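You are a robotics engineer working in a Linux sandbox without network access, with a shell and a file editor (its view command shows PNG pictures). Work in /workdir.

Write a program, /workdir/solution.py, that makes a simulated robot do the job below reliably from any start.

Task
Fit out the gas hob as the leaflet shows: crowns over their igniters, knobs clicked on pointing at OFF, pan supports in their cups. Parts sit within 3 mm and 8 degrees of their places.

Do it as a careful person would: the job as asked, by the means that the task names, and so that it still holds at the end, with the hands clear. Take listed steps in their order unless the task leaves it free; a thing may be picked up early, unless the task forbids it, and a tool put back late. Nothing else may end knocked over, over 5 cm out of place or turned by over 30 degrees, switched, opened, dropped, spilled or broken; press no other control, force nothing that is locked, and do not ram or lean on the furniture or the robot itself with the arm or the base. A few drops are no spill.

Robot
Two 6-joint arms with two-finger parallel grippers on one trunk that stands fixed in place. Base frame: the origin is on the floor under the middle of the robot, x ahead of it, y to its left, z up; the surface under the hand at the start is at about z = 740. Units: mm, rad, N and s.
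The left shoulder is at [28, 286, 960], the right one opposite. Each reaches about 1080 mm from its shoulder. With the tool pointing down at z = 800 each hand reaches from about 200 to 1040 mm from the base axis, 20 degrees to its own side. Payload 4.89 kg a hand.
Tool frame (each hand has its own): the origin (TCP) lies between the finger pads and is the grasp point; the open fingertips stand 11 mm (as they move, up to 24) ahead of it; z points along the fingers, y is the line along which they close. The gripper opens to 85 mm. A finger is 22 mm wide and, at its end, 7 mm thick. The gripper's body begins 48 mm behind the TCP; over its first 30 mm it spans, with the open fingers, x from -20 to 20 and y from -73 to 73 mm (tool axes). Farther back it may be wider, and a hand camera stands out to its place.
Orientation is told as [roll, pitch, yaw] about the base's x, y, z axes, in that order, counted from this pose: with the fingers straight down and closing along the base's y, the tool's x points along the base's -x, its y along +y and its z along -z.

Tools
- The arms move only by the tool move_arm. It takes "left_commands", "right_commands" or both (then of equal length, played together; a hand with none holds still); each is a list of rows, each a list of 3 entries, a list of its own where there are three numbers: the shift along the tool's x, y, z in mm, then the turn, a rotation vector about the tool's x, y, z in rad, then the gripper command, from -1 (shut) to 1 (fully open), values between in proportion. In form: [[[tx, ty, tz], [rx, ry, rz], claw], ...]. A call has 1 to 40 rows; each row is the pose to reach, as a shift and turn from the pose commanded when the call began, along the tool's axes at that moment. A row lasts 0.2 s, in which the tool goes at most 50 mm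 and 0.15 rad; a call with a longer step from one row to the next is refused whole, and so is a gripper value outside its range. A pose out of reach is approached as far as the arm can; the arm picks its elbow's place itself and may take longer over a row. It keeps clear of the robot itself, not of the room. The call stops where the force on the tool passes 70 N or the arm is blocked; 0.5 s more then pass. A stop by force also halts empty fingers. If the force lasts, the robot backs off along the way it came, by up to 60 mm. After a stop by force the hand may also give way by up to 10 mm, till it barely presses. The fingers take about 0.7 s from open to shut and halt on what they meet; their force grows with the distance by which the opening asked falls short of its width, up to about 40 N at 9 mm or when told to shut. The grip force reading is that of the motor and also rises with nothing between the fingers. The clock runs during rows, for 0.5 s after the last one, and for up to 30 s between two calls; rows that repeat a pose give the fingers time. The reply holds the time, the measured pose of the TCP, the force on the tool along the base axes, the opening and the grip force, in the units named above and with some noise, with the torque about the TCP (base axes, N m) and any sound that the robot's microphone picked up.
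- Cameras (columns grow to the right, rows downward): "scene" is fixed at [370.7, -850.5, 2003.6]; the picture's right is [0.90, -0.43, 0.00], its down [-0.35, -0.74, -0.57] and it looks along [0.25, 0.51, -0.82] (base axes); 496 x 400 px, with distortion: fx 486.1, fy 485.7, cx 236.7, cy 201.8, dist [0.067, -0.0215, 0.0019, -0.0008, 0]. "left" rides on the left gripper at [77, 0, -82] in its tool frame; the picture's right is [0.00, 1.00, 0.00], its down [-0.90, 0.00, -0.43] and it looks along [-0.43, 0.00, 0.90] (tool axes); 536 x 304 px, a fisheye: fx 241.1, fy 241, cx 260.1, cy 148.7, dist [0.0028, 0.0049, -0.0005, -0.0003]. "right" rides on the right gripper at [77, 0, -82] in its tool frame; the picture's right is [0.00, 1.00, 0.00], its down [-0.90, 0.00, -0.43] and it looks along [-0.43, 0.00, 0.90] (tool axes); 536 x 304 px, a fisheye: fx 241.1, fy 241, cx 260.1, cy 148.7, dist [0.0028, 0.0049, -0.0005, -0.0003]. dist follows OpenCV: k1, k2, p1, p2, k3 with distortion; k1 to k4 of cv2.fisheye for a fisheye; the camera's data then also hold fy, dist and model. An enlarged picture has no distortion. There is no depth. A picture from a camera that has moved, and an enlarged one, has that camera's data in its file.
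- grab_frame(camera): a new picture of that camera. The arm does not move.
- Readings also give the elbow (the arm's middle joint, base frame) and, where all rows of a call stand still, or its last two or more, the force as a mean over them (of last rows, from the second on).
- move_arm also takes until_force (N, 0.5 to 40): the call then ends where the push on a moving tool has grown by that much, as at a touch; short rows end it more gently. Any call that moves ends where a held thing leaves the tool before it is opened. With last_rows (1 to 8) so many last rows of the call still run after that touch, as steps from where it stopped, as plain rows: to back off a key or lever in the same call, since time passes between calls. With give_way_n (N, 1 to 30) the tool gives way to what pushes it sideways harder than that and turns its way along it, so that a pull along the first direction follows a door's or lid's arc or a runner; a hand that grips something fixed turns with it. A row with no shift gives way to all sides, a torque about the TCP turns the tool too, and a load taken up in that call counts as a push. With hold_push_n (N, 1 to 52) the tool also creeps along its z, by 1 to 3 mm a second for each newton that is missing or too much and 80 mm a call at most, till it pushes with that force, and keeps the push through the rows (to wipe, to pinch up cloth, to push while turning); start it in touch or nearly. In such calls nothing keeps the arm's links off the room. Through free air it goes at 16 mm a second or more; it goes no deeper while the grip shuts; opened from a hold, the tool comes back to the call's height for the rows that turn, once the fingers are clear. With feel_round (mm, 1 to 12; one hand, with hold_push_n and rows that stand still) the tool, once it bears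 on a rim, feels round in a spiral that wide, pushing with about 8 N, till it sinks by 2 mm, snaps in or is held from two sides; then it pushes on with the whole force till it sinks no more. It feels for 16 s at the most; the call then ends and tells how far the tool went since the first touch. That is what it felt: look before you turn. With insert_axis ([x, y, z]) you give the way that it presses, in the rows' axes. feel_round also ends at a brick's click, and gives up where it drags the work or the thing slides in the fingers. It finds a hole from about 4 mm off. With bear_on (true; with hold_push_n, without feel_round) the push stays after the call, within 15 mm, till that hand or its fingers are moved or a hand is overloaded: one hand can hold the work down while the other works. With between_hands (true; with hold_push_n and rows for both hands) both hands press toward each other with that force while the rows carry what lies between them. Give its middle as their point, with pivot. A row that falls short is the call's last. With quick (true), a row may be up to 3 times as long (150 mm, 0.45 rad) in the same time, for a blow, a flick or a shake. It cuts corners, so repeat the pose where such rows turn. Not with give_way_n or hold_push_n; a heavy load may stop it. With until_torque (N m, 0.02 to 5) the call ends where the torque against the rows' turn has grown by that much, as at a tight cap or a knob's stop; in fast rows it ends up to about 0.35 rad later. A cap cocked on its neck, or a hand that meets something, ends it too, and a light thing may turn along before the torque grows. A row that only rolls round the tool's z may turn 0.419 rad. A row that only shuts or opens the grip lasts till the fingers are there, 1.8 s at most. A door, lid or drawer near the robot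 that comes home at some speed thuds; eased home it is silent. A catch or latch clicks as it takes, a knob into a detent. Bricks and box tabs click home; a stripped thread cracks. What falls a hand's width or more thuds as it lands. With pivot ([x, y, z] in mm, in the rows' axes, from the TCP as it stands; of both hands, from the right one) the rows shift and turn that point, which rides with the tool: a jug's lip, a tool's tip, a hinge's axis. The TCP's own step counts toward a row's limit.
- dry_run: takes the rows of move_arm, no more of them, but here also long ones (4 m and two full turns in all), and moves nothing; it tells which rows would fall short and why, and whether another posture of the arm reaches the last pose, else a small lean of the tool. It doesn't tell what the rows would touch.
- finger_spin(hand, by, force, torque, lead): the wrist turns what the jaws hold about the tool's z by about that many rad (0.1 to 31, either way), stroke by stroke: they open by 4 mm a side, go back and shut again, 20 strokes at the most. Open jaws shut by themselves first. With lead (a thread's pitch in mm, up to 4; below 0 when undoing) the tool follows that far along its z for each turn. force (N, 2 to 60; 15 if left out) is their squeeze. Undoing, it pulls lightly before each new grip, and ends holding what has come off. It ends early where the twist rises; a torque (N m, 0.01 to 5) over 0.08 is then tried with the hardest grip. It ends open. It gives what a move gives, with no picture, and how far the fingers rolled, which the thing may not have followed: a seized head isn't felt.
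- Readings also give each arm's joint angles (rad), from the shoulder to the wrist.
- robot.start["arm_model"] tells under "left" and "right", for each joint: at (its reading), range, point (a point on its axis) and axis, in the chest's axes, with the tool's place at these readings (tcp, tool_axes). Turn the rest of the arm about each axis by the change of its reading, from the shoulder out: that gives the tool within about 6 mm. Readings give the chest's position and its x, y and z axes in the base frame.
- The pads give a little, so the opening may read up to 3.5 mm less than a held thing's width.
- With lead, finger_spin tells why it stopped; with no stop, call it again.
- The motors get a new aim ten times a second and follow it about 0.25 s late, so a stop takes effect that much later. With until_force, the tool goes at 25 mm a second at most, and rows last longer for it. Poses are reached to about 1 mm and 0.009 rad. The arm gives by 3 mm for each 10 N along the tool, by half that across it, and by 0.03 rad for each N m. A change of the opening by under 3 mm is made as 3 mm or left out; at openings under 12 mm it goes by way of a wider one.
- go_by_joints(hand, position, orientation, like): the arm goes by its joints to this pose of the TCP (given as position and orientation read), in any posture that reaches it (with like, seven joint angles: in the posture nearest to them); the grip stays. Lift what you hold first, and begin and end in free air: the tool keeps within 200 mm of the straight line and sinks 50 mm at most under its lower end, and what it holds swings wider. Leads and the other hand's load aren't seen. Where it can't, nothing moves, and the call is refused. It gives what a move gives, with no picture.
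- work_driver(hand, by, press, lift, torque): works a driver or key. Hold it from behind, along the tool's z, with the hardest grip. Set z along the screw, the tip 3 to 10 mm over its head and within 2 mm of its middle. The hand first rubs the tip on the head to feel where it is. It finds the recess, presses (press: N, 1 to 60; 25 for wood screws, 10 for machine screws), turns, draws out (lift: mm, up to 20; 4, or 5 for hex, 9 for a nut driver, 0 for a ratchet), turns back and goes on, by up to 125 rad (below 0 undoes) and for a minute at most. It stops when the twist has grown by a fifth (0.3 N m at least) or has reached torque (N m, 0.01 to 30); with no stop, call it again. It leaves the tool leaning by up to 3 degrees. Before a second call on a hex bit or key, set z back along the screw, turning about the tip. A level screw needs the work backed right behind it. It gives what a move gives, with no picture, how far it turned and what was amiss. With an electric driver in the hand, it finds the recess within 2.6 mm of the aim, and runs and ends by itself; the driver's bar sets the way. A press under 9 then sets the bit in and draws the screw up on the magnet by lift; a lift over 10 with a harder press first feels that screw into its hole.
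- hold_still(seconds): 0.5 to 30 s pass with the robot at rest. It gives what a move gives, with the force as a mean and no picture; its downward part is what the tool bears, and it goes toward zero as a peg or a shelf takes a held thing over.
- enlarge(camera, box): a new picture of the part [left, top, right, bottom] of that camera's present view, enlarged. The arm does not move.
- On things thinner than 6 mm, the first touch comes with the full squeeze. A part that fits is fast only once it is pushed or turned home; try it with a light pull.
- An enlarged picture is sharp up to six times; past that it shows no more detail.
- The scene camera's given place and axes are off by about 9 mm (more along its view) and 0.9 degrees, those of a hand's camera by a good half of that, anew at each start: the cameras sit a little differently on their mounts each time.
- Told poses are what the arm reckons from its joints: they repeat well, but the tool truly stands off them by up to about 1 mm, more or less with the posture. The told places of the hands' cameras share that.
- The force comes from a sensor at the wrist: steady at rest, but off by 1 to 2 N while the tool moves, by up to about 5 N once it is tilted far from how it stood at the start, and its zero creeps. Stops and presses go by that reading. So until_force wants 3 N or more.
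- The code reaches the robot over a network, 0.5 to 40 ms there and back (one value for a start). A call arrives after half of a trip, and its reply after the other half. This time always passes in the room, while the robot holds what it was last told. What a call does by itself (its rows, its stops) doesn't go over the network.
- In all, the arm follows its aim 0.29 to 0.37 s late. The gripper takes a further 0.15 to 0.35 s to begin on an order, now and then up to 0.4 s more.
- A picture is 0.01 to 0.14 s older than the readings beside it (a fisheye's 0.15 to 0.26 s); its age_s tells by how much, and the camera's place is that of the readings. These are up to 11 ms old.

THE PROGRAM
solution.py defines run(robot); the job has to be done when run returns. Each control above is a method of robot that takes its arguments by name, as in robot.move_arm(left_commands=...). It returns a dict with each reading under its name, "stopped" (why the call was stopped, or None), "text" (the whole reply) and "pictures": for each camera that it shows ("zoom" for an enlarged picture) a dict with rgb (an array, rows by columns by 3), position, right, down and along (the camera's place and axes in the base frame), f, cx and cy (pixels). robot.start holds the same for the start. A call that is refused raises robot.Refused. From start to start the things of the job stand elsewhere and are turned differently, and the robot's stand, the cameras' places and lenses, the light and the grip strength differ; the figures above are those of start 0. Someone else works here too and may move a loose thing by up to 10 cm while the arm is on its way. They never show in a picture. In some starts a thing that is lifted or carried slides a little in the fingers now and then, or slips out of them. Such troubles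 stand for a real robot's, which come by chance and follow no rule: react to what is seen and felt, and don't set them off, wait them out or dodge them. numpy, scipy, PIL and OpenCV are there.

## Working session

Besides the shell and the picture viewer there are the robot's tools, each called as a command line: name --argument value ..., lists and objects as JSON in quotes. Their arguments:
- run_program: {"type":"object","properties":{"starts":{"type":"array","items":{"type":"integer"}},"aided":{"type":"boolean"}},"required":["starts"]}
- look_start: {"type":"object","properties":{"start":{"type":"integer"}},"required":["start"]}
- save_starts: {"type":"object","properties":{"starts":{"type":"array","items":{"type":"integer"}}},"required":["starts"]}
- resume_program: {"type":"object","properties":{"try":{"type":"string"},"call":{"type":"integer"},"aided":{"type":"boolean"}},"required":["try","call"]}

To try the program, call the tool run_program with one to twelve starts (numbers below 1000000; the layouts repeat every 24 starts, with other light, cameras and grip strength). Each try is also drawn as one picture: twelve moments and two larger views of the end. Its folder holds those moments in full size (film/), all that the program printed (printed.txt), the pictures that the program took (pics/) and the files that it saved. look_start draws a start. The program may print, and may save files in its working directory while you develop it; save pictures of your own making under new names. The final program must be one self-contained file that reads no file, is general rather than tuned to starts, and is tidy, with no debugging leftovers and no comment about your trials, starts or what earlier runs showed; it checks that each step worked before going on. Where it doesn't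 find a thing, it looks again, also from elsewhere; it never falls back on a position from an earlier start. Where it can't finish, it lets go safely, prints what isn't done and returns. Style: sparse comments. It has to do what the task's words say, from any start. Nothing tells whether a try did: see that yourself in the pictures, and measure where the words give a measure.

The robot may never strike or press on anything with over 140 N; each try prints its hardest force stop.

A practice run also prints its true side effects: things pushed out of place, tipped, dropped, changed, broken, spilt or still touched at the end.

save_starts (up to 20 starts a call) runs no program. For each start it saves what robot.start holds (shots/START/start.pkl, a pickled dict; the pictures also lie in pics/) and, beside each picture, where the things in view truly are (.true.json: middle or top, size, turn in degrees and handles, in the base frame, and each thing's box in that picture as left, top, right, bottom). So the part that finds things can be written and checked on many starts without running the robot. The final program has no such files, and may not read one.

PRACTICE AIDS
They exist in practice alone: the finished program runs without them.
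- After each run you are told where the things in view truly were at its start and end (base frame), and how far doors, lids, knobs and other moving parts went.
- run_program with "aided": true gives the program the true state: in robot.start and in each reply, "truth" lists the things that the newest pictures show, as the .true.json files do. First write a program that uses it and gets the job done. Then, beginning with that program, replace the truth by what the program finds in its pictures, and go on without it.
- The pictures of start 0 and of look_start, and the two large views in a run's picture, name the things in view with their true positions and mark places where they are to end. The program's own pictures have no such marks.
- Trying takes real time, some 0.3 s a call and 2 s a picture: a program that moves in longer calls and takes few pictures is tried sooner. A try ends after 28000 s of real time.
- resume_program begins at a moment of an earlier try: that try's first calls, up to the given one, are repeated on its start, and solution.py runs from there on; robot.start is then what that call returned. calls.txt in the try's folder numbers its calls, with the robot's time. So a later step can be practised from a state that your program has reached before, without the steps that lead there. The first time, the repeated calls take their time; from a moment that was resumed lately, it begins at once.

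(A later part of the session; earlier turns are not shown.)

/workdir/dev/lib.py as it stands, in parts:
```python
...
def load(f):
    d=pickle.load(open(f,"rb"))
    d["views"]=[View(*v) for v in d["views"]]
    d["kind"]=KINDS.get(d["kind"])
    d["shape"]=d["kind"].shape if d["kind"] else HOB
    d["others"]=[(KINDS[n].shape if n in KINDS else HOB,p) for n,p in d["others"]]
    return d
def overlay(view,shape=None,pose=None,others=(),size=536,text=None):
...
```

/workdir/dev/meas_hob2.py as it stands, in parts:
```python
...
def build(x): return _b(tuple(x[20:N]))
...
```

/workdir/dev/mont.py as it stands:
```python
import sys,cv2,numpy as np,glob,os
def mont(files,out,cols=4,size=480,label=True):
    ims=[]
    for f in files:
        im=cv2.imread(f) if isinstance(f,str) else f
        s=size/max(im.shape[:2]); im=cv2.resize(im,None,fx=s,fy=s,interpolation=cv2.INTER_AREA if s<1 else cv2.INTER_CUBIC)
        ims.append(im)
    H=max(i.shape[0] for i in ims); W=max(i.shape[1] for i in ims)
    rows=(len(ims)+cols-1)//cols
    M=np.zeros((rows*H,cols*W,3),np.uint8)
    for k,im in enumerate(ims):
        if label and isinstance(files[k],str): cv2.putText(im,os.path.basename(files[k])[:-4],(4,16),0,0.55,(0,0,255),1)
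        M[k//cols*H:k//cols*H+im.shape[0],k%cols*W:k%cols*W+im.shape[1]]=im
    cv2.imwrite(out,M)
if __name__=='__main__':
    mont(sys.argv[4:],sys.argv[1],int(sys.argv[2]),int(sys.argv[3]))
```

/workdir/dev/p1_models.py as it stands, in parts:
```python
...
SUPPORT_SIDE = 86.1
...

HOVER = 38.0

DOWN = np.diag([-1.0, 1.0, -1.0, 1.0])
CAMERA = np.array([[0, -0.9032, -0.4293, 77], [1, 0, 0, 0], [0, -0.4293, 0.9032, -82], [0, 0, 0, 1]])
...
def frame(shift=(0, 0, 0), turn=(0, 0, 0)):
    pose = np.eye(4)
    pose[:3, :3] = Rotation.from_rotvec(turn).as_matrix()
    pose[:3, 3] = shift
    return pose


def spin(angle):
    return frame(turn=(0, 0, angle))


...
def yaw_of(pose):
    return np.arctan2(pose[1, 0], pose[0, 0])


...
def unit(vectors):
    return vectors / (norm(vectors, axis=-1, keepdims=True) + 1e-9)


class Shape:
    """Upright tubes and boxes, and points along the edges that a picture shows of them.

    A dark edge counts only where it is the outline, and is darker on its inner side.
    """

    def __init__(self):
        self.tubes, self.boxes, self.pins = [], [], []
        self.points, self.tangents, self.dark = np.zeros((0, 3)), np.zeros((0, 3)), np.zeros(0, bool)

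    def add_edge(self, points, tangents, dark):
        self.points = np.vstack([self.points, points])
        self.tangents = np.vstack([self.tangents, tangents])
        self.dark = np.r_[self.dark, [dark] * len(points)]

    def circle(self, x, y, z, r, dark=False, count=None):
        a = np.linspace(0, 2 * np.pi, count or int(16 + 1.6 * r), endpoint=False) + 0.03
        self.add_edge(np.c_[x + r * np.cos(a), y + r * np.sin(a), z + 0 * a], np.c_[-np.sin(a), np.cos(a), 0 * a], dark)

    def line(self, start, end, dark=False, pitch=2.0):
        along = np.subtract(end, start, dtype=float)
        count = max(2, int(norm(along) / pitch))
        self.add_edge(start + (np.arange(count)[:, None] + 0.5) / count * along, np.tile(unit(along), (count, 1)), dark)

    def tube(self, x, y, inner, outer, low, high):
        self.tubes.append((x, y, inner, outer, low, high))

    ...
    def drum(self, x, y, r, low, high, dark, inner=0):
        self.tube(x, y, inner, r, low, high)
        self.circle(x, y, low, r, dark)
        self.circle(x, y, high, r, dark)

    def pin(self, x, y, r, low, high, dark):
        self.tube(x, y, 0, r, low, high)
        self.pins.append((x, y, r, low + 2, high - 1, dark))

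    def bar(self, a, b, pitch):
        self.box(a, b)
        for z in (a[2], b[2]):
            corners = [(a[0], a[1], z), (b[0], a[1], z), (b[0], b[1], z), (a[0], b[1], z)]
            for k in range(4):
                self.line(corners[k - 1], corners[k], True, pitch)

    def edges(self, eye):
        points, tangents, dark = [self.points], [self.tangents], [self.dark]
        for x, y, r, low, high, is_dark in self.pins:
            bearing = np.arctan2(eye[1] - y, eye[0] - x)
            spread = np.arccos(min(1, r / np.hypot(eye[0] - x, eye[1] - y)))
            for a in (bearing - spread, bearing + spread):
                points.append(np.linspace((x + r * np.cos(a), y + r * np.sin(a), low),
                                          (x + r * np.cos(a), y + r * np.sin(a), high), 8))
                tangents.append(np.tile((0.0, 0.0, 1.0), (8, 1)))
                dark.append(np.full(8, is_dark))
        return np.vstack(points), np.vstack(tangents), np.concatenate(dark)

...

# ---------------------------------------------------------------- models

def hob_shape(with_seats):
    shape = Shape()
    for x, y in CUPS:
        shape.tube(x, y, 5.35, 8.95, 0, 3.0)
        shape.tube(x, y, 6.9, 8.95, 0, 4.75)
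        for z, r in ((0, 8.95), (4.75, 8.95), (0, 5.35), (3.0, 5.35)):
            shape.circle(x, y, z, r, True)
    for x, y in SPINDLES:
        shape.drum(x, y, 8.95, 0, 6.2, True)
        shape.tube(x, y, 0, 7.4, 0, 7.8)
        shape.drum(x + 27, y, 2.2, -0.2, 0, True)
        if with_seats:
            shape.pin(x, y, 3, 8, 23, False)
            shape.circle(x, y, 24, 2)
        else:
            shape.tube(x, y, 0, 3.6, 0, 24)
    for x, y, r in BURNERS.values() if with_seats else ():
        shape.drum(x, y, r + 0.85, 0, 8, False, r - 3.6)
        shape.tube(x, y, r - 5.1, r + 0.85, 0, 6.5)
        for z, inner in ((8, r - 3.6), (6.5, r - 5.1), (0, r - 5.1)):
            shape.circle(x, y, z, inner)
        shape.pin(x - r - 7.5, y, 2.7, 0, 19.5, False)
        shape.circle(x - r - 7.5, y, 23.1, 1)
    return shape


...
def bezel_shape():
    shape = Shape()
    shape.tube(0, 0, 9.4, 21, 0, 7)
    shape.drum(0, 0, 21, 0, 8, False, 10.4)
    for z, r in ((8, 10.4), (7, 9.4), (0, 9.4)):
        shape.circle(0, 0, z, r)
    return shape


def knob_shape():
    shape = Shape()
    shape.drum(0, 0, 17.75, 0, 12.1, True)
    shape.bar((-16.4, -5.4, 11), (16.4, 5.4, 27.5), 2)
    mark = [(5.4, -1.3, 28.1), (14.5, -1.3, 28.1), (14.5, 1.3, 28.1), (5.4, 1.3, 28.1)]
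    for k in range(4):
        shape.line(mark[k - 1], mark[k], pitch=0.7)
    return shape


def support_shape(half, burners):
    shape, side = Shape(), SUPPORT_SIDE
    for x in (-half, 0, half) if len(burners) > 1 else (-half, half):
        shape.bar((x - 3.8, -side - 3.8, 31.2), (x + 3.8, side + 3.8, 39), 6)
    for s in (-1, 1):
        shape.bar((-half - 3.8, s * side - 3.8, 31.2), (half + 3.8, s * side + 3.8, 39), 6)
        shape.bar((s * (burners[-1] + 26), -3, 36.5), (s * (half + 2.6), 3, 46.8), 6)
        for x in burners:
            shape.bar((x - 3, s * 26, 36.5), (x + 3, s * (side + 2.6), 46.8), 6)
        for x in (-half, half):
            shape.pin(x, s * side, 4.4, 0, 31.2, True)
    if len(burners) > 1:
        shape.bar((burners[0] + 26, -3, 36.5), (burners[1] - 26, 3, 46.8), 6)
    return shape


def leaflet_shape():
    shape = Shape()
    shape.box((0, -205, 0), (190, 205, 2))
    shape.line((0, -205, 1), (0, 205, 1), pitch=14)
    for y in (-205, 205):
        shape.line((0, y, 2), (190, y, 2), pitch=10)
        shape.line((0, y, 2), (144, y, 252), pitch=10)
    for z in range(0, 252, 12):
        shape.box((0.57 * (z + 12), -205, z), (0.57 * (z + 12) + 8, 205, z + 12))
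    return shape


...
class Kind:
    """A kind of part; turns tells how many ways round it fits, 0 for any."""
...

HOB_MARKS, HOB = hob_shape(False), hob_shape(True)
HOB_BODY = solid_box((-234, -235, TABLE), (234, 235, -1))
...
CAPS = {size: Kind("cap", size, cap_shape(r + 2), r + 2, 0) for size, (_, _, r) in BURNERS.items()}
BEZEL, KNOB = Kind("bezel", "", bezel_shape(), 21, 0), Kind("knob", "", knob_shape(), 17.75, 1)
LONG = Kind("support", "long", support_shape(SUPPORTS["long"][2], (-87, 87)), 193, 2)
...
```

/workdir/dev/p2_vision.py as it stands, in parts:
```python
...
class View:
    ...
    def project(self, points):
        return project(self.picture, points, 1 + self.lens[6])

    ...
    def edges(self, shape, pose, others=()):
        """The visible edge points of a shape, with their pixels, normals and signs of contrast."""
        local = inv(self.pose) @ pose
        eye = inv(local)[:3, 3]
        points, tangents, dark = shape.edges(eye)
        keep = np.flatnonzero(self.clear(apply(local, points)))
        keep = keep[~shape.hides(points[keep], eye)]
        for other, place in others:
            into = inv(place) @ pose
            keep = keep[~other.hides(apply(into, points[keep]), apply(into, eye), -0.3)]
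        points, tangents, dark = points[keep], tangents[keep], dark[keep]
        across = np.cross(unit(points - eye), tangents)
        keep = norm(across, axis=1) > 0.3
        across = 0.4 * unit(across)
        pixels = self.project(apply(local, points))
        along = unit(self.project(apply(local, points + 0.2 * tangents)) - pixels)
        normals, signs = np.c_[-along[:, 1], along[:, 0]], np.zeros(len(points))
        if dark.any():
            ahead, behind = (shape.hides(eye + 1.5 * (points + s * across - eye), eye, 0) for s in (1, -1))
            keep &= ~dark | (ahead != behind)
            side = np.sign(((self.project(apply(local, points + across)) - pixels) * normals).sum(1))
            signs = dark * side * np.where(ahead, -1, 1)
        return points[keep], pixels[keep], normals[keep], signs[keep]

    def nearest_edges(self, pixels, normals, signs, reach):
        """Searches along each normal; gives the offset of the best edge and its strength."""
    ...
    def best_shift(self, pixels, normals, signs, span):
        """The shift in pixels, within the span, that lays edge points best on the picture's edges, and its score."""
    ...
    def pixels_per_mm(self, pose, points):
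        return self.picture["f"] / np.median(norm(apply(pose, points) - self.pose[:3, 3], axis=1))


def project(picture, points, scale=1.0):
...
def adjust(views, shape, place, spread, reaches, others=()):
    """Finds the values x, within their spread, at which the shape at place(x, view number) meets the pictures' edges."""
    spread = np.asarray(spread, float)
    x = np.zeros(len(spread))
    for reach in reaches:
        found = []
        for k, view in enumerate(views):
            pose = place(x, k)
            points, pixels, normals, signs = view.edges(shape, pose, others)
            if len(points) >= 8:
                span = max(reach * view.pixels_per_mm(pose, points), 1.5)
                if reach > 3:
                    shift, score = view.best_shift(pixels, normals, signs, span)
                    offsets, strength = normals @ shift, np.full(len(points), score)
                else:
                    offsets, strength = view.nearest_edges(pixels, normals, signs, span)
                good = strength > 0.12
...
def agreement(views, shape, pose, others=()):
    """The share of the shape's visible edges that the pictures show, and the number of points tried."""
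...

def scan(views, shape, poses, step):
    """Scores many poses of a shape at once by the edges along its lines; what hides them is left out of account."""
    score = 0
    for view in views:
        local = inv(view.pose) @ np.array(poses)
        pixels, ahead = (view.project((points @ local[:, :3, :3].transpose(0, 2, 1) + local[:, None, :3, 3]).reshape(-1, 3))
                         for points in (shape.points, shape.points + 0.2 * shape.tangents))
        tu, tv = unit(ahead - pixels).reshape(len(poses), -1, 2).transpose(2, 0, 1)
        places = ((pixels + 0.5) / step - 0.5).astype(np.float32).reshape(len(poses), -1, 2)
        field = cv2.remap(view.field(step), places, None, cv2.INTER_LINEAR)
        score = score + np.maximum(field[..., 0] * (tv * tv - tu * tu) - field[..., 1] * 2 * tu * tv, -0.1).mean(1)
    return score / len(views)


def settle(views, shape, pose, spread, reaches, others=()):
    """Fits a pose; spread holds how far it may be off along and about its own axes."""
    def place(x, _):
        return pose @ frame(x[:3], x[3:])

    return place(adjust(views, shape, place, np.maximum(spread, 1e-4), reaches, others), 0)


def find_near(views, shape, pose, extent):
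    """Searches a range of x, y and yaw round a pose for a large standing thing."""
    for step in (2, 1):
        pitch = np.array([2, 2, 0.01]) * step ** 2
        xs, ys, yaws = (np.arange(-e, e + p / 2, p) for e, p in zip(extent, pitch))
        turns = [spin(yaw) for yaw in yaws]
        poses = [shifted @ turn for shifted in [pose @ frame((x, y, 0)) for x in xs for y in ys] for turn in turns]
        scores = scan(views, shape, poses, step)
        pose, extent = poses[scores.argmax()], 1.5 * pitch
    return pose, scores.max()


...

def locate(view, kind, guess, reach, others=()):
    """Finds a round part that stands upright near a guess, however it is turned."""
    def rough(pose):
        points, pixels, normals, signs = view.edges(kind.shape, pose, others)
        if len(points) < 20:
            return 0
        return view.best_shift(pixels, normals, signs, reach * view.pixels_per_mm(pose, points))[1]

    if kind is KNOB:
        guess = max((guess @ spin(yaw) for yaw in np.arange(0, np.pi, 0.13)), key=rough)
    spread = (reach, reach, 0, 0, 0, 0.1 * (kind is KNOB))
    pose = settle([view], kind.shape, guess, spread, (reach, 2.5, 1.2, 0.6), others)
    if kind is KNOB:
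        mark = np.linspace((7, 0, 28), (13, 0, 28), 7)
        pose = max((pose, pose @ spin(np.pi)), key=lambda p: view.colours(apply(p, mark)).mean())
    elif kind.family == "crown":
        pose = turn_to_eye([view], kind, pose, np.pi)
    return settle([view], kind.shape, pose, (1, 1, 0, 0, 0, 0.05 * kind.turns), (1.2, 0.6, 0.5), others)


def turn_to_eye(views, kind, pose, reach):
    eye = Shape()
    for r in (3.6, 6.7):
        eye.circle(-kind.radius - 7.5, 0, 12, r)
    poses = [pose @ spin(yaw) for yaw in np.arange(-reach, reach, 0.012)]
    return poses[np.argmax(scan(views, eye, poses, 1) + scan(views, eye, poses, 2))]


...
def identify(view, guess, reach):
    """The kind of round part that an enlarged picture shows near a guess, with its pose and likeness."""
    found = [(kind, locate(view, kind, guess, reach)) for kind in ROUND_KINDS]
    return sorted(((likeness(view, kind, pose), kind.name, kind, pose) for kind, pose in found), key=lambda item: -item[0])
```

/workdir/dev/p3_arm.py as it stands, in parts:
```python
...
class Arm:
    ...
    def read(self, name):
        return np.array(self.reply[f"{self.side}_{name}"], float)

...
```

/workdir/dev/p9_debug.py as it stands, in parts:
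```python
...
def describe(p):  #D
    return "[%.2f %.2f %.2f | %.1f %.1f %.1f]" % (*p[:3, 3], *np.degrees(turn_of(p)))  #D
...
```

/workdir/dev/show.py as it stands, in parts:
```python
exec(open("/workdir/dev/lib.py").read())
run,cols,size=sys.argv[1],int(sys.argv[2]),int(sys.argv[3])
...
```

View /workdir/v/a.png

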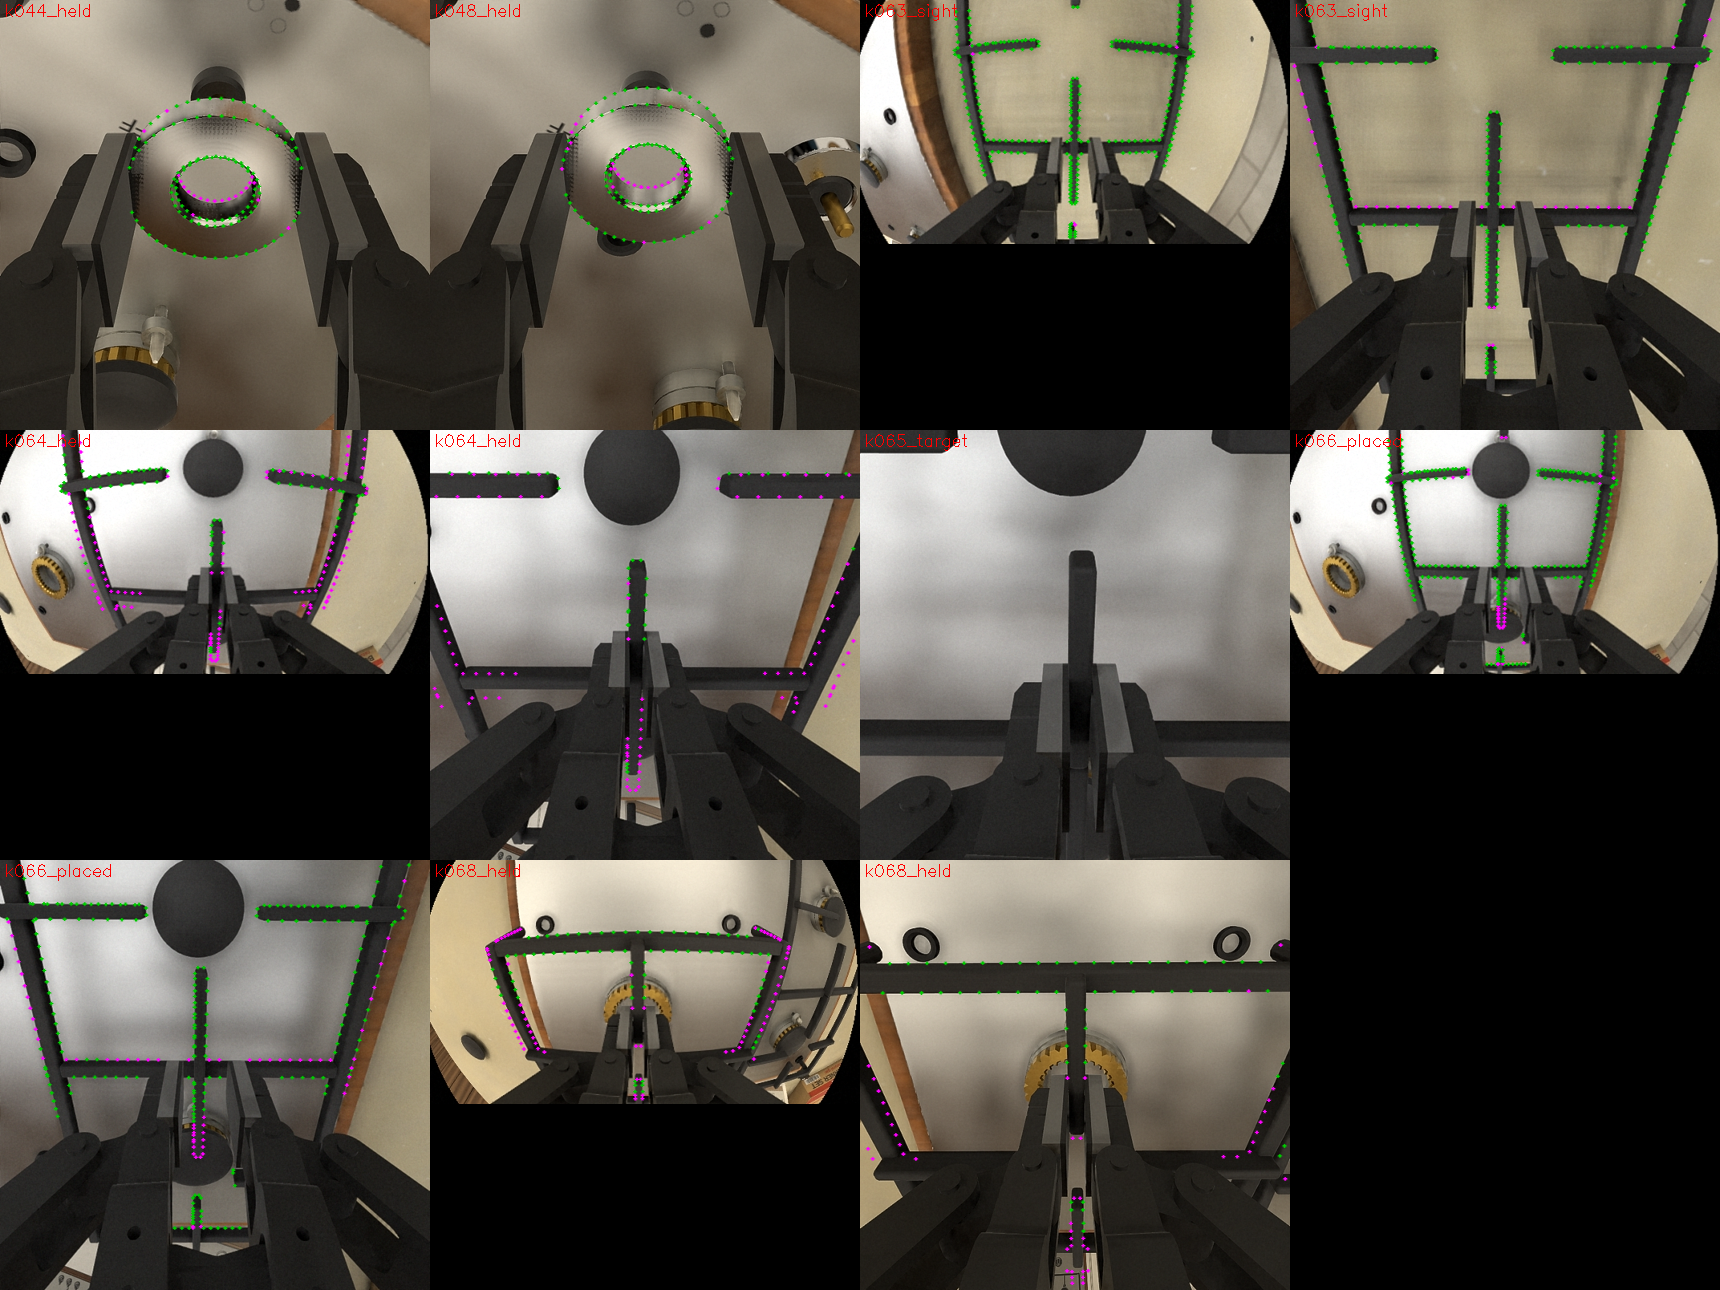

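```bash
cd /workdir; cat > dev/fitpar.py <<'EOF'
exec(open("/workdir/dev/lib.py").read())
from scipy.optimize import minimize
L5={"left":np.array((-4.27,5.67,2.56,.0059,-.0031,-.0038,-.003)),"right":np.array((0.53,-0.27,11.04,-.0013,-.0022,.004,.004))}
def K(n,run="008"): return load(glob.glob(f"/workdir/runs/{run}*/k{n:03d}_*.pkl")[0])
def cost(shape,items):
    c=[]
    for views,pose,others in items:
        for v in views:
            pts,px,n,sg=v.edges(shape,pose,others)
            if len(pts)<5: continue
            s=v.pixels_per_mm(pose,pts); o,st=v.nearest_edges(px,n,sg,max(1.5,1.2*s))
            e=np.where(st>0.15,o/s,9); c.append(np.mean(1-np.exp(-(e/0.4)**2)))
    return np.mean(c)
def fit(build,x0,items,spread,rounds=3):
    x=np.array(x0,float)
    for r in range(rounds):
        sh=build(*x)
        items=[(v,settle(v,sh,p,spread,(1.5,0.8,0.5),o),o) for v,p,o in items]
        c=cost(sh,items)
        for k in range(len(x)):
            for d in (0.6,0.3,0.12):
                for s in (1,-1):
                    while True:
                        y=x.copy(); y[k]+=s*d; cy=cost(build(*y),items)
                        if cy<c-1e-4: x,c=y,cy
                        else: break
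        print(x.round(2),round(c,3),flush=True)
    return build(*x),items
EOF
cat > /tmp/a.py <<'EOF'
exec(open("/workdir/dev/fitpar.py").read())
def knob(R,h,a,b,z1,a2,b2,m0,m1,mw):
    shape = Shape()
    shape.drum(0, 0, R, 0, h, True)
    shape.bar((-a, -b, 11), (a, b, z1), 2)
    shape.bar((-a2, -b2, 11), (a2, b2, 27.8), 2)
    mark = [(m0, -mw, 28.1), (m1, -mw, 28.1), (m1, mw, 28.1), (m0, mw, 28.1)]
    for k in range(4):
        shape.line(mark[k - 1], mark[k], pitch=0.7)
    return shape
items=[]
for n in (55,58,59,62):
    d=K(n); items.append((d["views"],d["pose"],d["others"]))
for n,(x,y,yaw) in ((3,(916.9,536,44)),(4,(865.2,381,-12)),(6,(1055.9,338,-101)),(8,(1055.9,338,-101))):
    d=K(n); items.append((d["views"],frame((x,y,739.8),(0,0,np.radians(yaw))),[]))
sh,items=fit(knob,(17.75,12.1,16.6,5.9,26,15.8,5,5.4,14.5,1.3),items,(1,1,0.5,0,0,0.05))
mont([overlay(v[0],sh,p,o,430) for v,p,o in items],"v/a.png",4,430)
print([round(agreement(v,sh,p,o)[0],2) for v,p,o in items])
EOF
cat > /tmp/b.py <<'EOF'
exec(open("/workdir/dev/fitpar.py").read())
def sup(half,burners,side,w,wm,z0,z1,fw,f0,f1,inner,over,foot):
    shape = Shape()
    for x in (-half, half):
        shape.bar((x - w, -side - w, z0), (x + w, side + w, z1), 6)
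    for s in (-1, 1):
        shape.bar((-half - w, s * side - w, z0), (half + w, s * side + w, z1), 6)
        shape.bar((s * (burners[-1] + inner), -fw, f0), (s * (half + over), fw, f1), 6)
        for x in burners:
            shape.bar((x - fw, s * inner, f0), (x + fw, s * (side + over), f1), 6)
        for x in (-half, half):
            shape.pin(x, s * side, foot, 0, z0, True)
    if len(burners) > 1:
        shape.bar((-wm, -side, z0), (wm, side, z1), 6)
        shape.bar((burners[0] + inner, -fw, f0), (burners[1] - inner, fw, f1), 6)
    return shape
it=lambda ns:[(K(n)["views"],K(n)["pose"],K(n)["others"]) for n in ns]
s1,i1=fit(lambda half,b,*a:sup(half,(-b,b),*a),(166.7,87,86.1,3.8,3.8,31.2,39,3,36.5,46.8,26,2.6,4.4),it((63,66)),(1,1,0.3,0.002,0.002,0.01))
s2,i2=fit(lambda side,*a:sup(side,(0,),side,a[0],0,*a[1:]),(86.1,3.8,31.2,39,3,36.5,46.8,26,2.6,4.4),it((67,70)),(1,1,0.3,0.002,0.002,0.01))
mont([overlay(w,s,p,o,430) for s,i in ((s1,i1),(s2,i2)) for v,p,o in i for w in v],"v/b.png",4,430)
EOF
python3 /tmp/a.py > /tmp/o1 2>&1 & python3 /tmp/b.py; wait; cat /tmp/o1
```

```text
[166.52  87.12  85.8    3.5    3.38  31.5   39.3    2.88  37.7   46.98  26.     3.02   4.4 ] 0.233
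[165.8   87.12  85.8    3.5    3.5   31.5   39.3    2.88  37.64  46.68  26.     3.02   4.4 ] 0.216
[165.8   87.12  85.8    3.5    3.5   31.5   39.3    3.    37.64  46.26  26.     3.02   4.4 ] 0.212
[86.1   3.8  31.32 38.82  3.   36.62 46.8  26.3   2.72  4.28] 0.251
[86.1   3.8  31.32 38.82  3.   36.5  46.8  26.3   2.72  4.28] 0.238
[86.1   3.8  31.32 38.7   3.   36.5  46.8  26.3   2.72  4.28] 0.238
[17.87 11.98 17.2   5.72 26.   16.22  4.82  4.68 14.98  1.3 ] 0.198
[17.99 11.68 17.02  5.6  26.   16.22  4.82  4.86 15.1   1.3 ] 0.165
[17.99 11.68 17.02  5.6  26.   16.22  4.7   4.86 15.1   1.3 ] 0.159
[np.float64(0.91), np.float64(0.76), np.float64(0.91), np.float64(0.8), np.float64(0.95), np.float64(0.85), np.float64(0.92), np.float64(0.92)]
```

View /workdir/v/a.png

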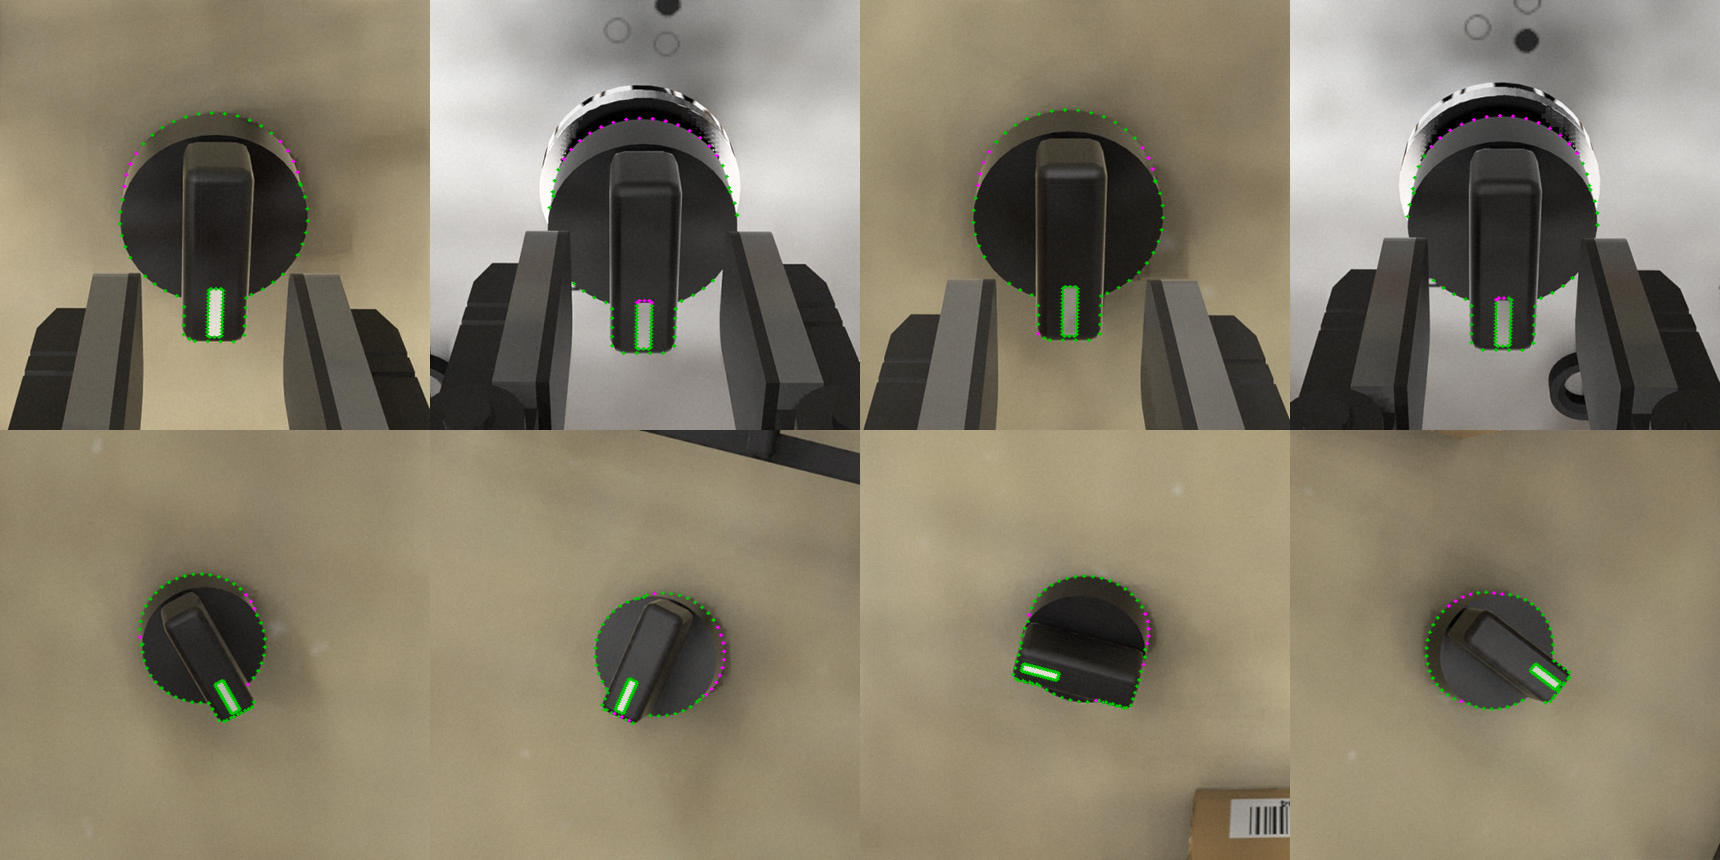

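```bash
cd /workdir; python3 - <<'EOF'
s=open("dev/p1_models.py").read()
a=s.index("def knob_shape"); b=s.index("def leaflet_shape")
s=s[:a]+'''def knob_shape():
    shape = Shape()
    shape.tube(0, 0, 0, 18, 0, 11.8)
    shape.circle(0, 0, 0, 18)
    shape.circle(0, 0, 11.8, 18, True)
    shape.bar((-17, -5.7, 11), (17, 5.7, 26), 2)
    shape.bar((-16.2, -4.7, 11), (16.2, 4.7, 27.8), 2)
    mark = [(4.9, -1.3, 28.1), (15.1, -1.3, 28.1), (15.1, 1.3, 28.1), (4.9, 1.3, 28.1)]
    for k in range(4):
        shape.line(mark[k - 1], mark[k], pitch=0.8)
    return shape


def support_shape(half, burners):
    shape, side = Shape(), SUPPORT_SIDE
    for s in (-1, 1):
        shape.bar((s * half - 3.7, -side - 3.7, 31.3), (s * half + 3.7, side + 3.7, 39), 6)
        shape.bar((-half - 3.7, s * side - 3.7, 31.3), (half + 3.7, s * side + 3.7, 39), 6)
        shape.bar((s * (burners[-1] + 26.1), -3, 37), (s * (half + 2.8), 3, 46.7), 6)
        for x in burners:
            shape.bar((x - 3, s * 26.1, 37), (x + 3, s * (side + 2.8), 46.7), 6)
        for x in (-half, half):
            shape.pin(x, s * side, 4.35, 0, 31.3, True)
    if len(burners) > 1:
        shape.bar((-3.4, -side, 31.4), (3.4, side, 39), 6)
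        shape.bar((burners[0] + 26.1, -3, 37), (burners[1] - 26.1, 3, 46.7), 6)
    return shape


'''+s[b:]
s=s.replace('Kind("knob", "", knob_shape(), 17.75, 1)','Kind("knob", "", knob_shape(), 18, 1)')
s=s.replace("for z, r in ((8, 10.4), (7, 9.4), (0, 9.4)):","for z, r in ((8, 10.4), (7, 9.4), (1, 9.4)):").replace("shape.tube(0, 0, 9.4, 21, 0, 7)","shape.tube(0, 0, 9.4, 21, 1, 7)")
open("dev/p1_models.py","w").write(s)

s=open("dev/p2_vision.py").read()
s=s.replace('''        """The visible edge points of a shape, with their pixels, normals and signs of contrast."""''','''        """The visible edge points of a shape and their tangents, with their pixels, normals and signs of contrast."""''')
s=s.replace("return points[keep], pixels[keep], normals[keep], signs[keep]","return points[keep], tangents[keep], pixels[keep], normals[keep], signs[keep]")
s=s.replace("points, pixels, normals, signs = view.edges(","points, _, pixels, normals, signs = view.edges(")
a=s.index("def scan("); b=s.index("def settle(")
s=s[:a]+'''def scan(views, shape, poses, cell, seen_at=None, others=()):
    """Scores many poses of a shape at once, to within cell mm, by the edges visible at one pose, or else by all."""
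    score, count = np.zeros(len(poses)), 1
    for view in views:
        points, tangents, signs = shape.points, shape.tangents, 0
        if seen_at is not None:
            points, tangents, _, _, signs = view.edges(shape, seen_at, others)
        if len(points) == 0:
            continue
        step = int(np.clip(round(cell * view.pixels_per_mm(poses[len(poses) // 2], points)), 1, 5))
        local = inv(view.pose) @ np.array(poses)
        pixels, ahead = (view.project((p @ local[:, :3, :3].transpose(0, 2, 1) + local[:, None, :3, 3]).reshape(-1, 3))
                         for p in (points, points + 0.2 * tangents))
        nv, nu = (unit(ahead - pixels) * (1, -1)).reshape(len(poses), -1, 2).transpose(2, 0, 1)
        places = ((pixels + 0.5) / step - 0.5).astype(np.float32).reshape(len(poses), -1, 2)
        field = cv2.remap(view.field(step), places, None, cv2.INTER_LINEAR).transpose(2, 0, 1)
        match = field[0] * (nu * nu - nv * nv) + field[1] * 2 * nu * nv + signs * (field[2] * nu + field[3] * nv)
        score, count = score + np.maximum(match / (1 + np.abs(signs)), -0.1).sum(1), count + len(points)
    return score / count


'''+s[b:]
s=s.replace("scores = scan(views, shape, poses, step)","scores = scan(views, shape, poses, 2 * step)")
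s=s.replace("scan(views, eye, poses, 1) + scan(views, eye, poses, 2)","scan(views, eye, poses, 0.2) + scan(views, eye, poses, 0.6)")
s+='''

def find_held(views, kind, grip):
    """Finds a part between the pads, where it may have slid and pitched; gives its pose in the tool's frame."""
    pads = views[0].tool @ frame((0, 0, 12))
    local = inv(pads) @ views[0].tool @ grip
    pitch = 1.6 / min(kind.radius, 110)
    turns = [frame(turn=(0, angle, 0)) @ local for angle in np.arange(-7, 8) * pitch]
    shifts = [pads @ frame((x, 0, z)) for x in np.arange(-7, 8) * 1.6 for z in np.arange(-6, 7) * 1.6]
    poses = [shift @ turn for shift in shifts for turn in turns]
    scores = scan(views, kind.shape, poses, 0.7, pads @ local)
    fits = []
    for start in [pads @ local] + [poses[k] for k in np.argsort(-scores)[:16:5]]:
        def place(x, _):
            return pads @ frame(x[:3], x[3:6]) @ inv(pads) @ start @ spin(x[6])

        spread = (1.5, 0.7, 1.5, 0.008, pitch, 0.008, 0.04 if kind.family == "crown" else 1e-4)
        pose = place(adjust(views, kind.shape, place, spread, (2, 1.2, 0.7, 0.5)), 0)
        fits.append((agreement(views, kind.shape, pose)[0] + 0.04 * (not fits), pose))
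    share, pose = max(fits, key=lambda fit: fit[0])
    if kind.family == "crown":
        pose = settle(views, kind.shape, turn_to_eye(views, kind, pose, 0.25), (0, 0, 0, 0, 0, 0.03), (0.7, 0.5))
    return inv(views[0].tool) @ pose, share
'''
open("dev/p2_vision.py","w").write(s)
EOF
sed -i 's/pts,px,n,sg=/pts,_,px,n,sg=/' dev/lib.py dev/fitpar.py
cat > /tmp/a.py <<'EOF'
exec(open("/workdir/dev/fitpar.py").read())
ims=[]
for n in (23,27,31,36,40,44,48,52,56,60,64,68):
    d=K(n); t=time.time()
    tool=d["views"][0].tool
    g0=inv(tool)@d["pose"]
    g,sh=find_held(d["views"],d["kind"],g0)
    g2,sh2=find_held(d["views"],d["kind"],frame((5,0,-4),(0,3/min(d["kind"].radius,110),0))@g0)
    print(n,d["kind"].name,describe(inv(g0)@g),round(sh,2),describe(inv(g0)@g2),round(sh2,2),"%.1fs"%(time.time()-t))
    if n>=56 or n==44: ims+=[overlay(v,d["shape"],tool@g,(),430) for v in d["views"]]
mont(ims,"v/a.png",4,430)
for n in (3,4,6,8,10,11,12,13,14,16,17,18,19):
    d=K(n); t=time.time(); f=identify(d["views"][0],d["guess"],10)
    print(n,[(name,round(float(s),2)) for s,name,_,_ in f[:2]],f[0][3][:2,3],round(np.degrees(yaw_of(f[0][3]))),"%.1fs"%(time.time()-t))
EOF
python3 /tmp/a.py
```

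```text
23 large crown [0.01 0.01 -0.01 | 0.0 -0.0 0.0] 0.68 [0.14 0.01 -0.15 | 0.0 -0.2 0.0] 0.66 0.4s
27 medium crown [0.07 0.01 -0.05 | -0.0 -0.0 -0.0] 0.78 [0.24 0.03 -0.17 | 0.0 -0.1 -0.0] 0.74 0.4s
31 small crown [0.03 -0.02 -0.03 | -0.1 -0.0 -0.0] 0.74 [4.20 0.07 -3.03 | 0.8 -13.1 -7.1] 0.47 0.3s
36 medium cap [0.12 -0.03 -0.09 | -0.0 -0.1 0.0] 0.92 [0.06 -0.01 -0.04 | -0.0 -0.1 0.0] 0.88 0.2s
40 small cap [0.07 0.00 -0.07 | 0.0 -0.1 0.0] 0.95 [-0.34 -0.02 0.38 | 0.0 0.5 -0.0] 0.92 0.2s
44 bezel [-0.57 0.24 0.71 | 0.3 0.7 0.0] 1.0 [-0.28 0.12 0.34 | 0.1 0.4 0.0] 0.97 0.2s
48 bezel [0.07 -0.02 -0.11 | -0.0 -0.1 -0.0] 0.94 [0.29 -0.05 -0.37 | -0.1 -0.5 -0.0] 0.9 0.3s
52 bezel [-0.06 -0.01 0.04 | -0.0 0.1 0.0] 0.94 [-0.23 -0.00 0.19 | -0.0 0.3 0.0] 0.92 0.3s
56 knob [0.78 0.04 -1.02 | -0.0 0.8 -0.0] 0.97 [0.74 0.03 -0.82 | -0.0 0.4 -0.0] 0.93 0.2s
60 knob [0.48 0.02 -0.36 | -0.0 0.3 -0.0] 0.97 [0.62 0.04 -1.19 | -0.1 2.3 -0.0] 0.94 0.2s
64 long support [-2.27 0.38 -4.80 | 0.3 3.2 -0.0] 0.89 [-2.55 0.44 -5.08 | 0.4 3.6 0.0] 0.87 1.0s
68 square support [0.27 2.80 -3.54 | 3.6 -0.2 0.0] 0.86 [0.27 2.77 -3.50 | 3.5 -0.2 0.0] 0.86 0.8s
3 [('knob', 0.97), ('bezel', 0.22)] [917.048 536.188] 44 0.3s
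4 [('knob', 0.5), ('small cap', 0.26)] [865.07  381.069] -177 0.3s
6 [('knob', 0.95), ('bezel', 0.22)] [1056.013  338.165] -101 0.3s
8 [('knob', 0.59), ('small cap', 0.24)] [1055.861  337.124] -112 0.3s
10 [('large crown', 0.65), ('medium crown', 0.18)] [ 566.839 -490.208] 113 0.3s
11 [('medium crown', 0.68), ('bezel', 0.24)] [ 721.395 -362.115] -172 0.3s
12 [('bezel', 0.85), ('small cap', 0.23)] [ 852.513 -393.53 ] 0 0.3s
13 [('bezel', 0.89), ('small crown', 0.21)] [ 739.563 -475.072] 0 0.3s
14 [('small crown', 0.71), ('bezel', 0.3)] [ 751.057 -275.512] -64 0.3s
16 [('small cap', 0.92), ('knob', 0.19)] [ 867.196 -317.655] 0 0.3s
17 [('medium cap', 0.93), ('large cap', 0.25)] [1021.142 -440.385] 0 0.4s
18 [('large cap', 0.9), ('medium cap', 0.22)] [ 895.674 -519.174] 0 0.3s
19 [('bezel', 0.93), ('small crown', 0.42)] [ 973.632 -335.047] 0 0.3s
```

View /workdir/v/a.png

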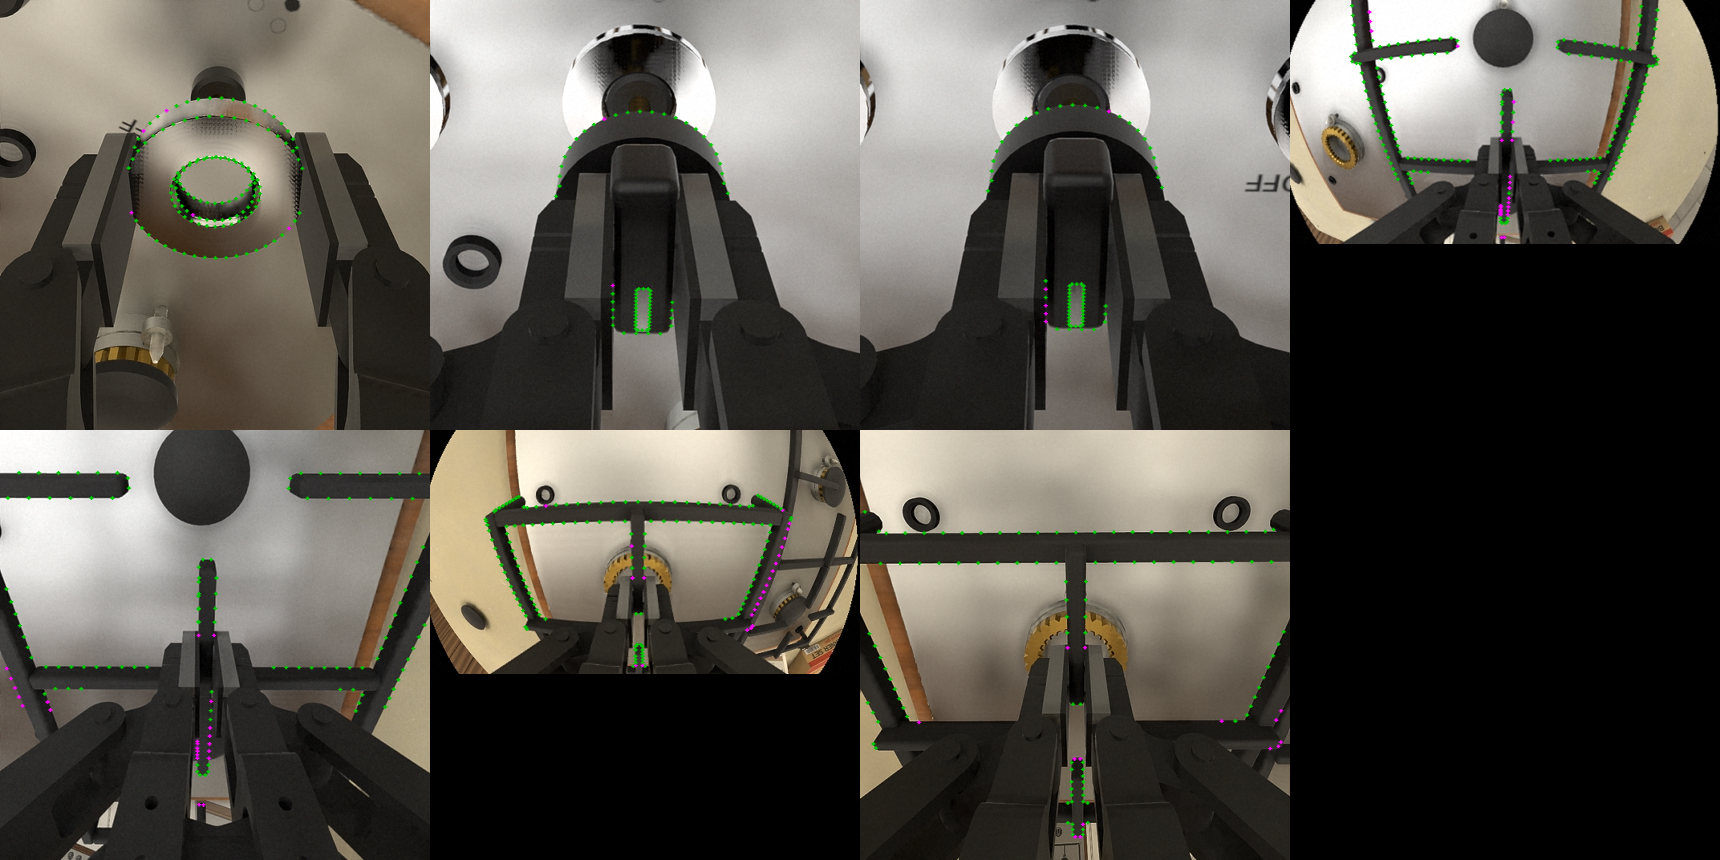

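```bash
cd /workdir; python3 - <<'EOF'
s=open("dev/p1_models.py").read()
s=s.replace('''    A dark edge counts only where it is the outline, and is darker on its inner side.
''','''    A DARK edge counts only where it is the outline, and is darker on its inner side; a MARK is brighter on its left.
''')
s=s.replace("HOVER = 38.0\n","HOVER = 38.0\nPLAIN, DARK, MARK = range(3)\n")
s=s.replace("self.points, self.tangents, self.dark = np.zeros((0, 3)), np.zeros((0, 3)), np.zeros(0, bool)","self.points, self.tangents, self.looks = np.zeros((0, 3)), np.zeros((0, 3)), np.zeros(0, int)")
s=s.replace("self.dark = np.r_[self.dark, [dark] * len(points)]","self.looks = np.r_[self.looks, [look] * len(points)]")
s=s.replace("points, tangents, dark = [self.points], [self.tangents], [self.dark]","points, tangents, looks = [self.points], [self.tangents], [self.looks]")
s=s.replace("is_dark in self.pins","look in self.pins").replace("dark.append(np.full(8, is_dark))","looks.append(np.full(8, look))").replace("np.concatenate(dark)","np.concatenate(looks)")
s=s.replace("dark=False","look=PLAIN").replace(", dark)",", look)").replace(", dark,",", look,").replace(", dark):",", look):")
import re
s=s.replace("corners[k], True, pitch","corners[k], DARK, pitch")
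a=s.index("# ---------------------------------------------------------------- models")
t=s[a:].replace(", True)",", DARK)").replace(", False)",", PLAIN)").replace(", False, ",", PLAIN, ").replace("hob_shape(False), hob_shape(DARK)","hob_shape(False), hob_shape(True)")
t=t.replace("shape.line(mark[k - 1], mark[k], pitch=0.8)","shape.line(mark[k - 1], mark[k], MARK, 0.8)")
open("dev/p1_models.py","w").write(s[:a]+t)
s=open("dev/p2_vision.py").read()
s=s.replace("points, tangents, dark = shape.edges(eye)","points, tangents, looks = shape.edges(eye)")
s=s.replace("points, tangents, dark = points[keep], tangents[keep], dark[keep]","points, tangents, dark, marked = points[keep], tangents[keep], looks[keep] == DARK, looks[keep] == MARK")
s=s.replace("np.c_[-along[:, 1], along[:, 0]], np.zeros(len(points))","np.c_[-along[:, 1], along[:, 0]], -1.0 * marked")
s=s.replace("signs = dark * side","signs += dark * side")
a=s.index("def locate("); b=s.index("def turn_to_eye")
s=s[:a]+'''def locate(view, kind, guess, reach, others=()):
    """Finds a round part that stands upright near a guess, however it is turned."""
    def rough(pose):
        points, _, pixels, normals, signs = view.edges(kind.shape, pose, others)
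        if len(points) < 20:
            return 0
        return view.best_shift(pixels, normals, signs, reach * view.pixels_per_mm(pose, points))[1]

    starts = [guess]
    if kind is KNOB:
        starts = sorted((guess @ spin(yaw) for yaw in np.arange(0, 2 * np.pi, 0.15)), key=rough)[-4:]
    poses = [settle([view], kind.shape, start, (reach, reach, 0, 0, 0, 0.1 * (kind is KNOB)), (reach, 2.5, 1.2, 0.6), others)
             for start in starts]
    pose = max(poses, key=lambda p: agreement([view], kind.shape, p, others)[0])
    if kind.family == "crown":
        pose = turn_to_eye([view], kind, pose, np.pi)
    return settle([view], kind.shape, pose, (1, 1, 0, 0, 0, 0.05 * kind.turns), (1.2, 0.6, 0.5), others)


'''+s[b:]
open("dev/p2_vision.py","w").write(s)
EOF
grep -n "hob_shape(" dev/p1_models.py; grep -n "dark" dev/p1_models.py
cat > /tmp/a.py <<'EOF'
exec(open("/workdir/dev/fitpar.py").read())
for n in (3,4,6,8,10,12,16):
    d=K(n); t=time.time(); f=identify(d["views"][0],d["guess"],10)
    print(n,[(name,round(float(s),2)) for s,name,_,_ in f[:2]],f[0][3][:2,3],round(np.degrees(yaw_of(f[0][3]))),"%.1fs"%(time.time()-t))
EOF
python3 /tmp/a.py
```

```text
183:def hob_shape(with_seats):
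320:HOB_MARKS, HOB = hob_shape(False), hob_shape(True)
76:    A DARK edge counts only where it is the outline, and is darker on its inner side; a MARK is brighter on its left.
3 [('knob', 0.97), ('bezel', 0.22)] [917.049 536.188] 44 0.4s
4 [('knob', 0.9), ('small cap', 0.26)] [865.102 381.065] -12 0.3s
6 [('knob', 0.95), ('bezel', 0.22)] [1056.012  338.164] -101 0.4s
8 [('knob', 0.9), ('small cap', 0.24)] [1055.871  337.1  ] -101 0.4s
10 [('large crown', 0.65), ('medium crown', 0.18)] [ 566.839 -490.208] 113 0.4s
12 [('bezel', 0.85), ('small cap', 0.23)] [ 852.513 -393.53 ] 0 0.4s
16 [('small cap', 0.92), ('knob', 0.18)] [ 867.196 -317.655] 0 0.4s
```

```bash
cd /workdir; wc -l dev/p*.py; awk 'NR>=296 && NR<=316' runs/008_start0/calls.txt | cut -c1-150; cat > /tmp/a.py <<'EOF'
exec(open("/workdir/dev/fitpar.py").read())
print(K(63)["views"][0].lens.round(5).tolist(),K(67)["views"][0].lens.round(5).tolist())
EOF
python3 /tmp/a.py
```

```text
  329 dev/p1_models.py
  403 dev/p2_vision.py
  152 dev/p3_arm.py
  142 dev/p4_plan.py
  236 dev/p5_job.py
   18 dev/p9_debug.py
   35 dev/plan_test.py
 1315 total
296 524.4 s enlarge
297 526.7 s move_arm
298 527.5 s move_arm
299 528.3 s move_arm
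300 529.2 s move_arm
301 530.0 s move_arm
302 531.0 s move_arm
303 532.7 s move_arm
304 534.1 s move_arm
305 539.3 s move_arm
306 539.3 s grab_frame
307 539.3 s enlarge
308 539.5 s enlarge
309 541.4 s move_arm
310 542.3 s move_arm
311 543.1 s move_arm
312 543.9 s move_arm
313 545.0 s move_arm
314 546.5 s move_arm
315 548.1 s move_arm
316 549.5 s move_arm
[-4.16122, 4.5767, 2.72638, 0.00298, -0.00325, -0.00361, -0.00353] [0.7635, 0.32754, 11.58872, -0.00129, -0.00252, 0.00281, -0.00017]
```

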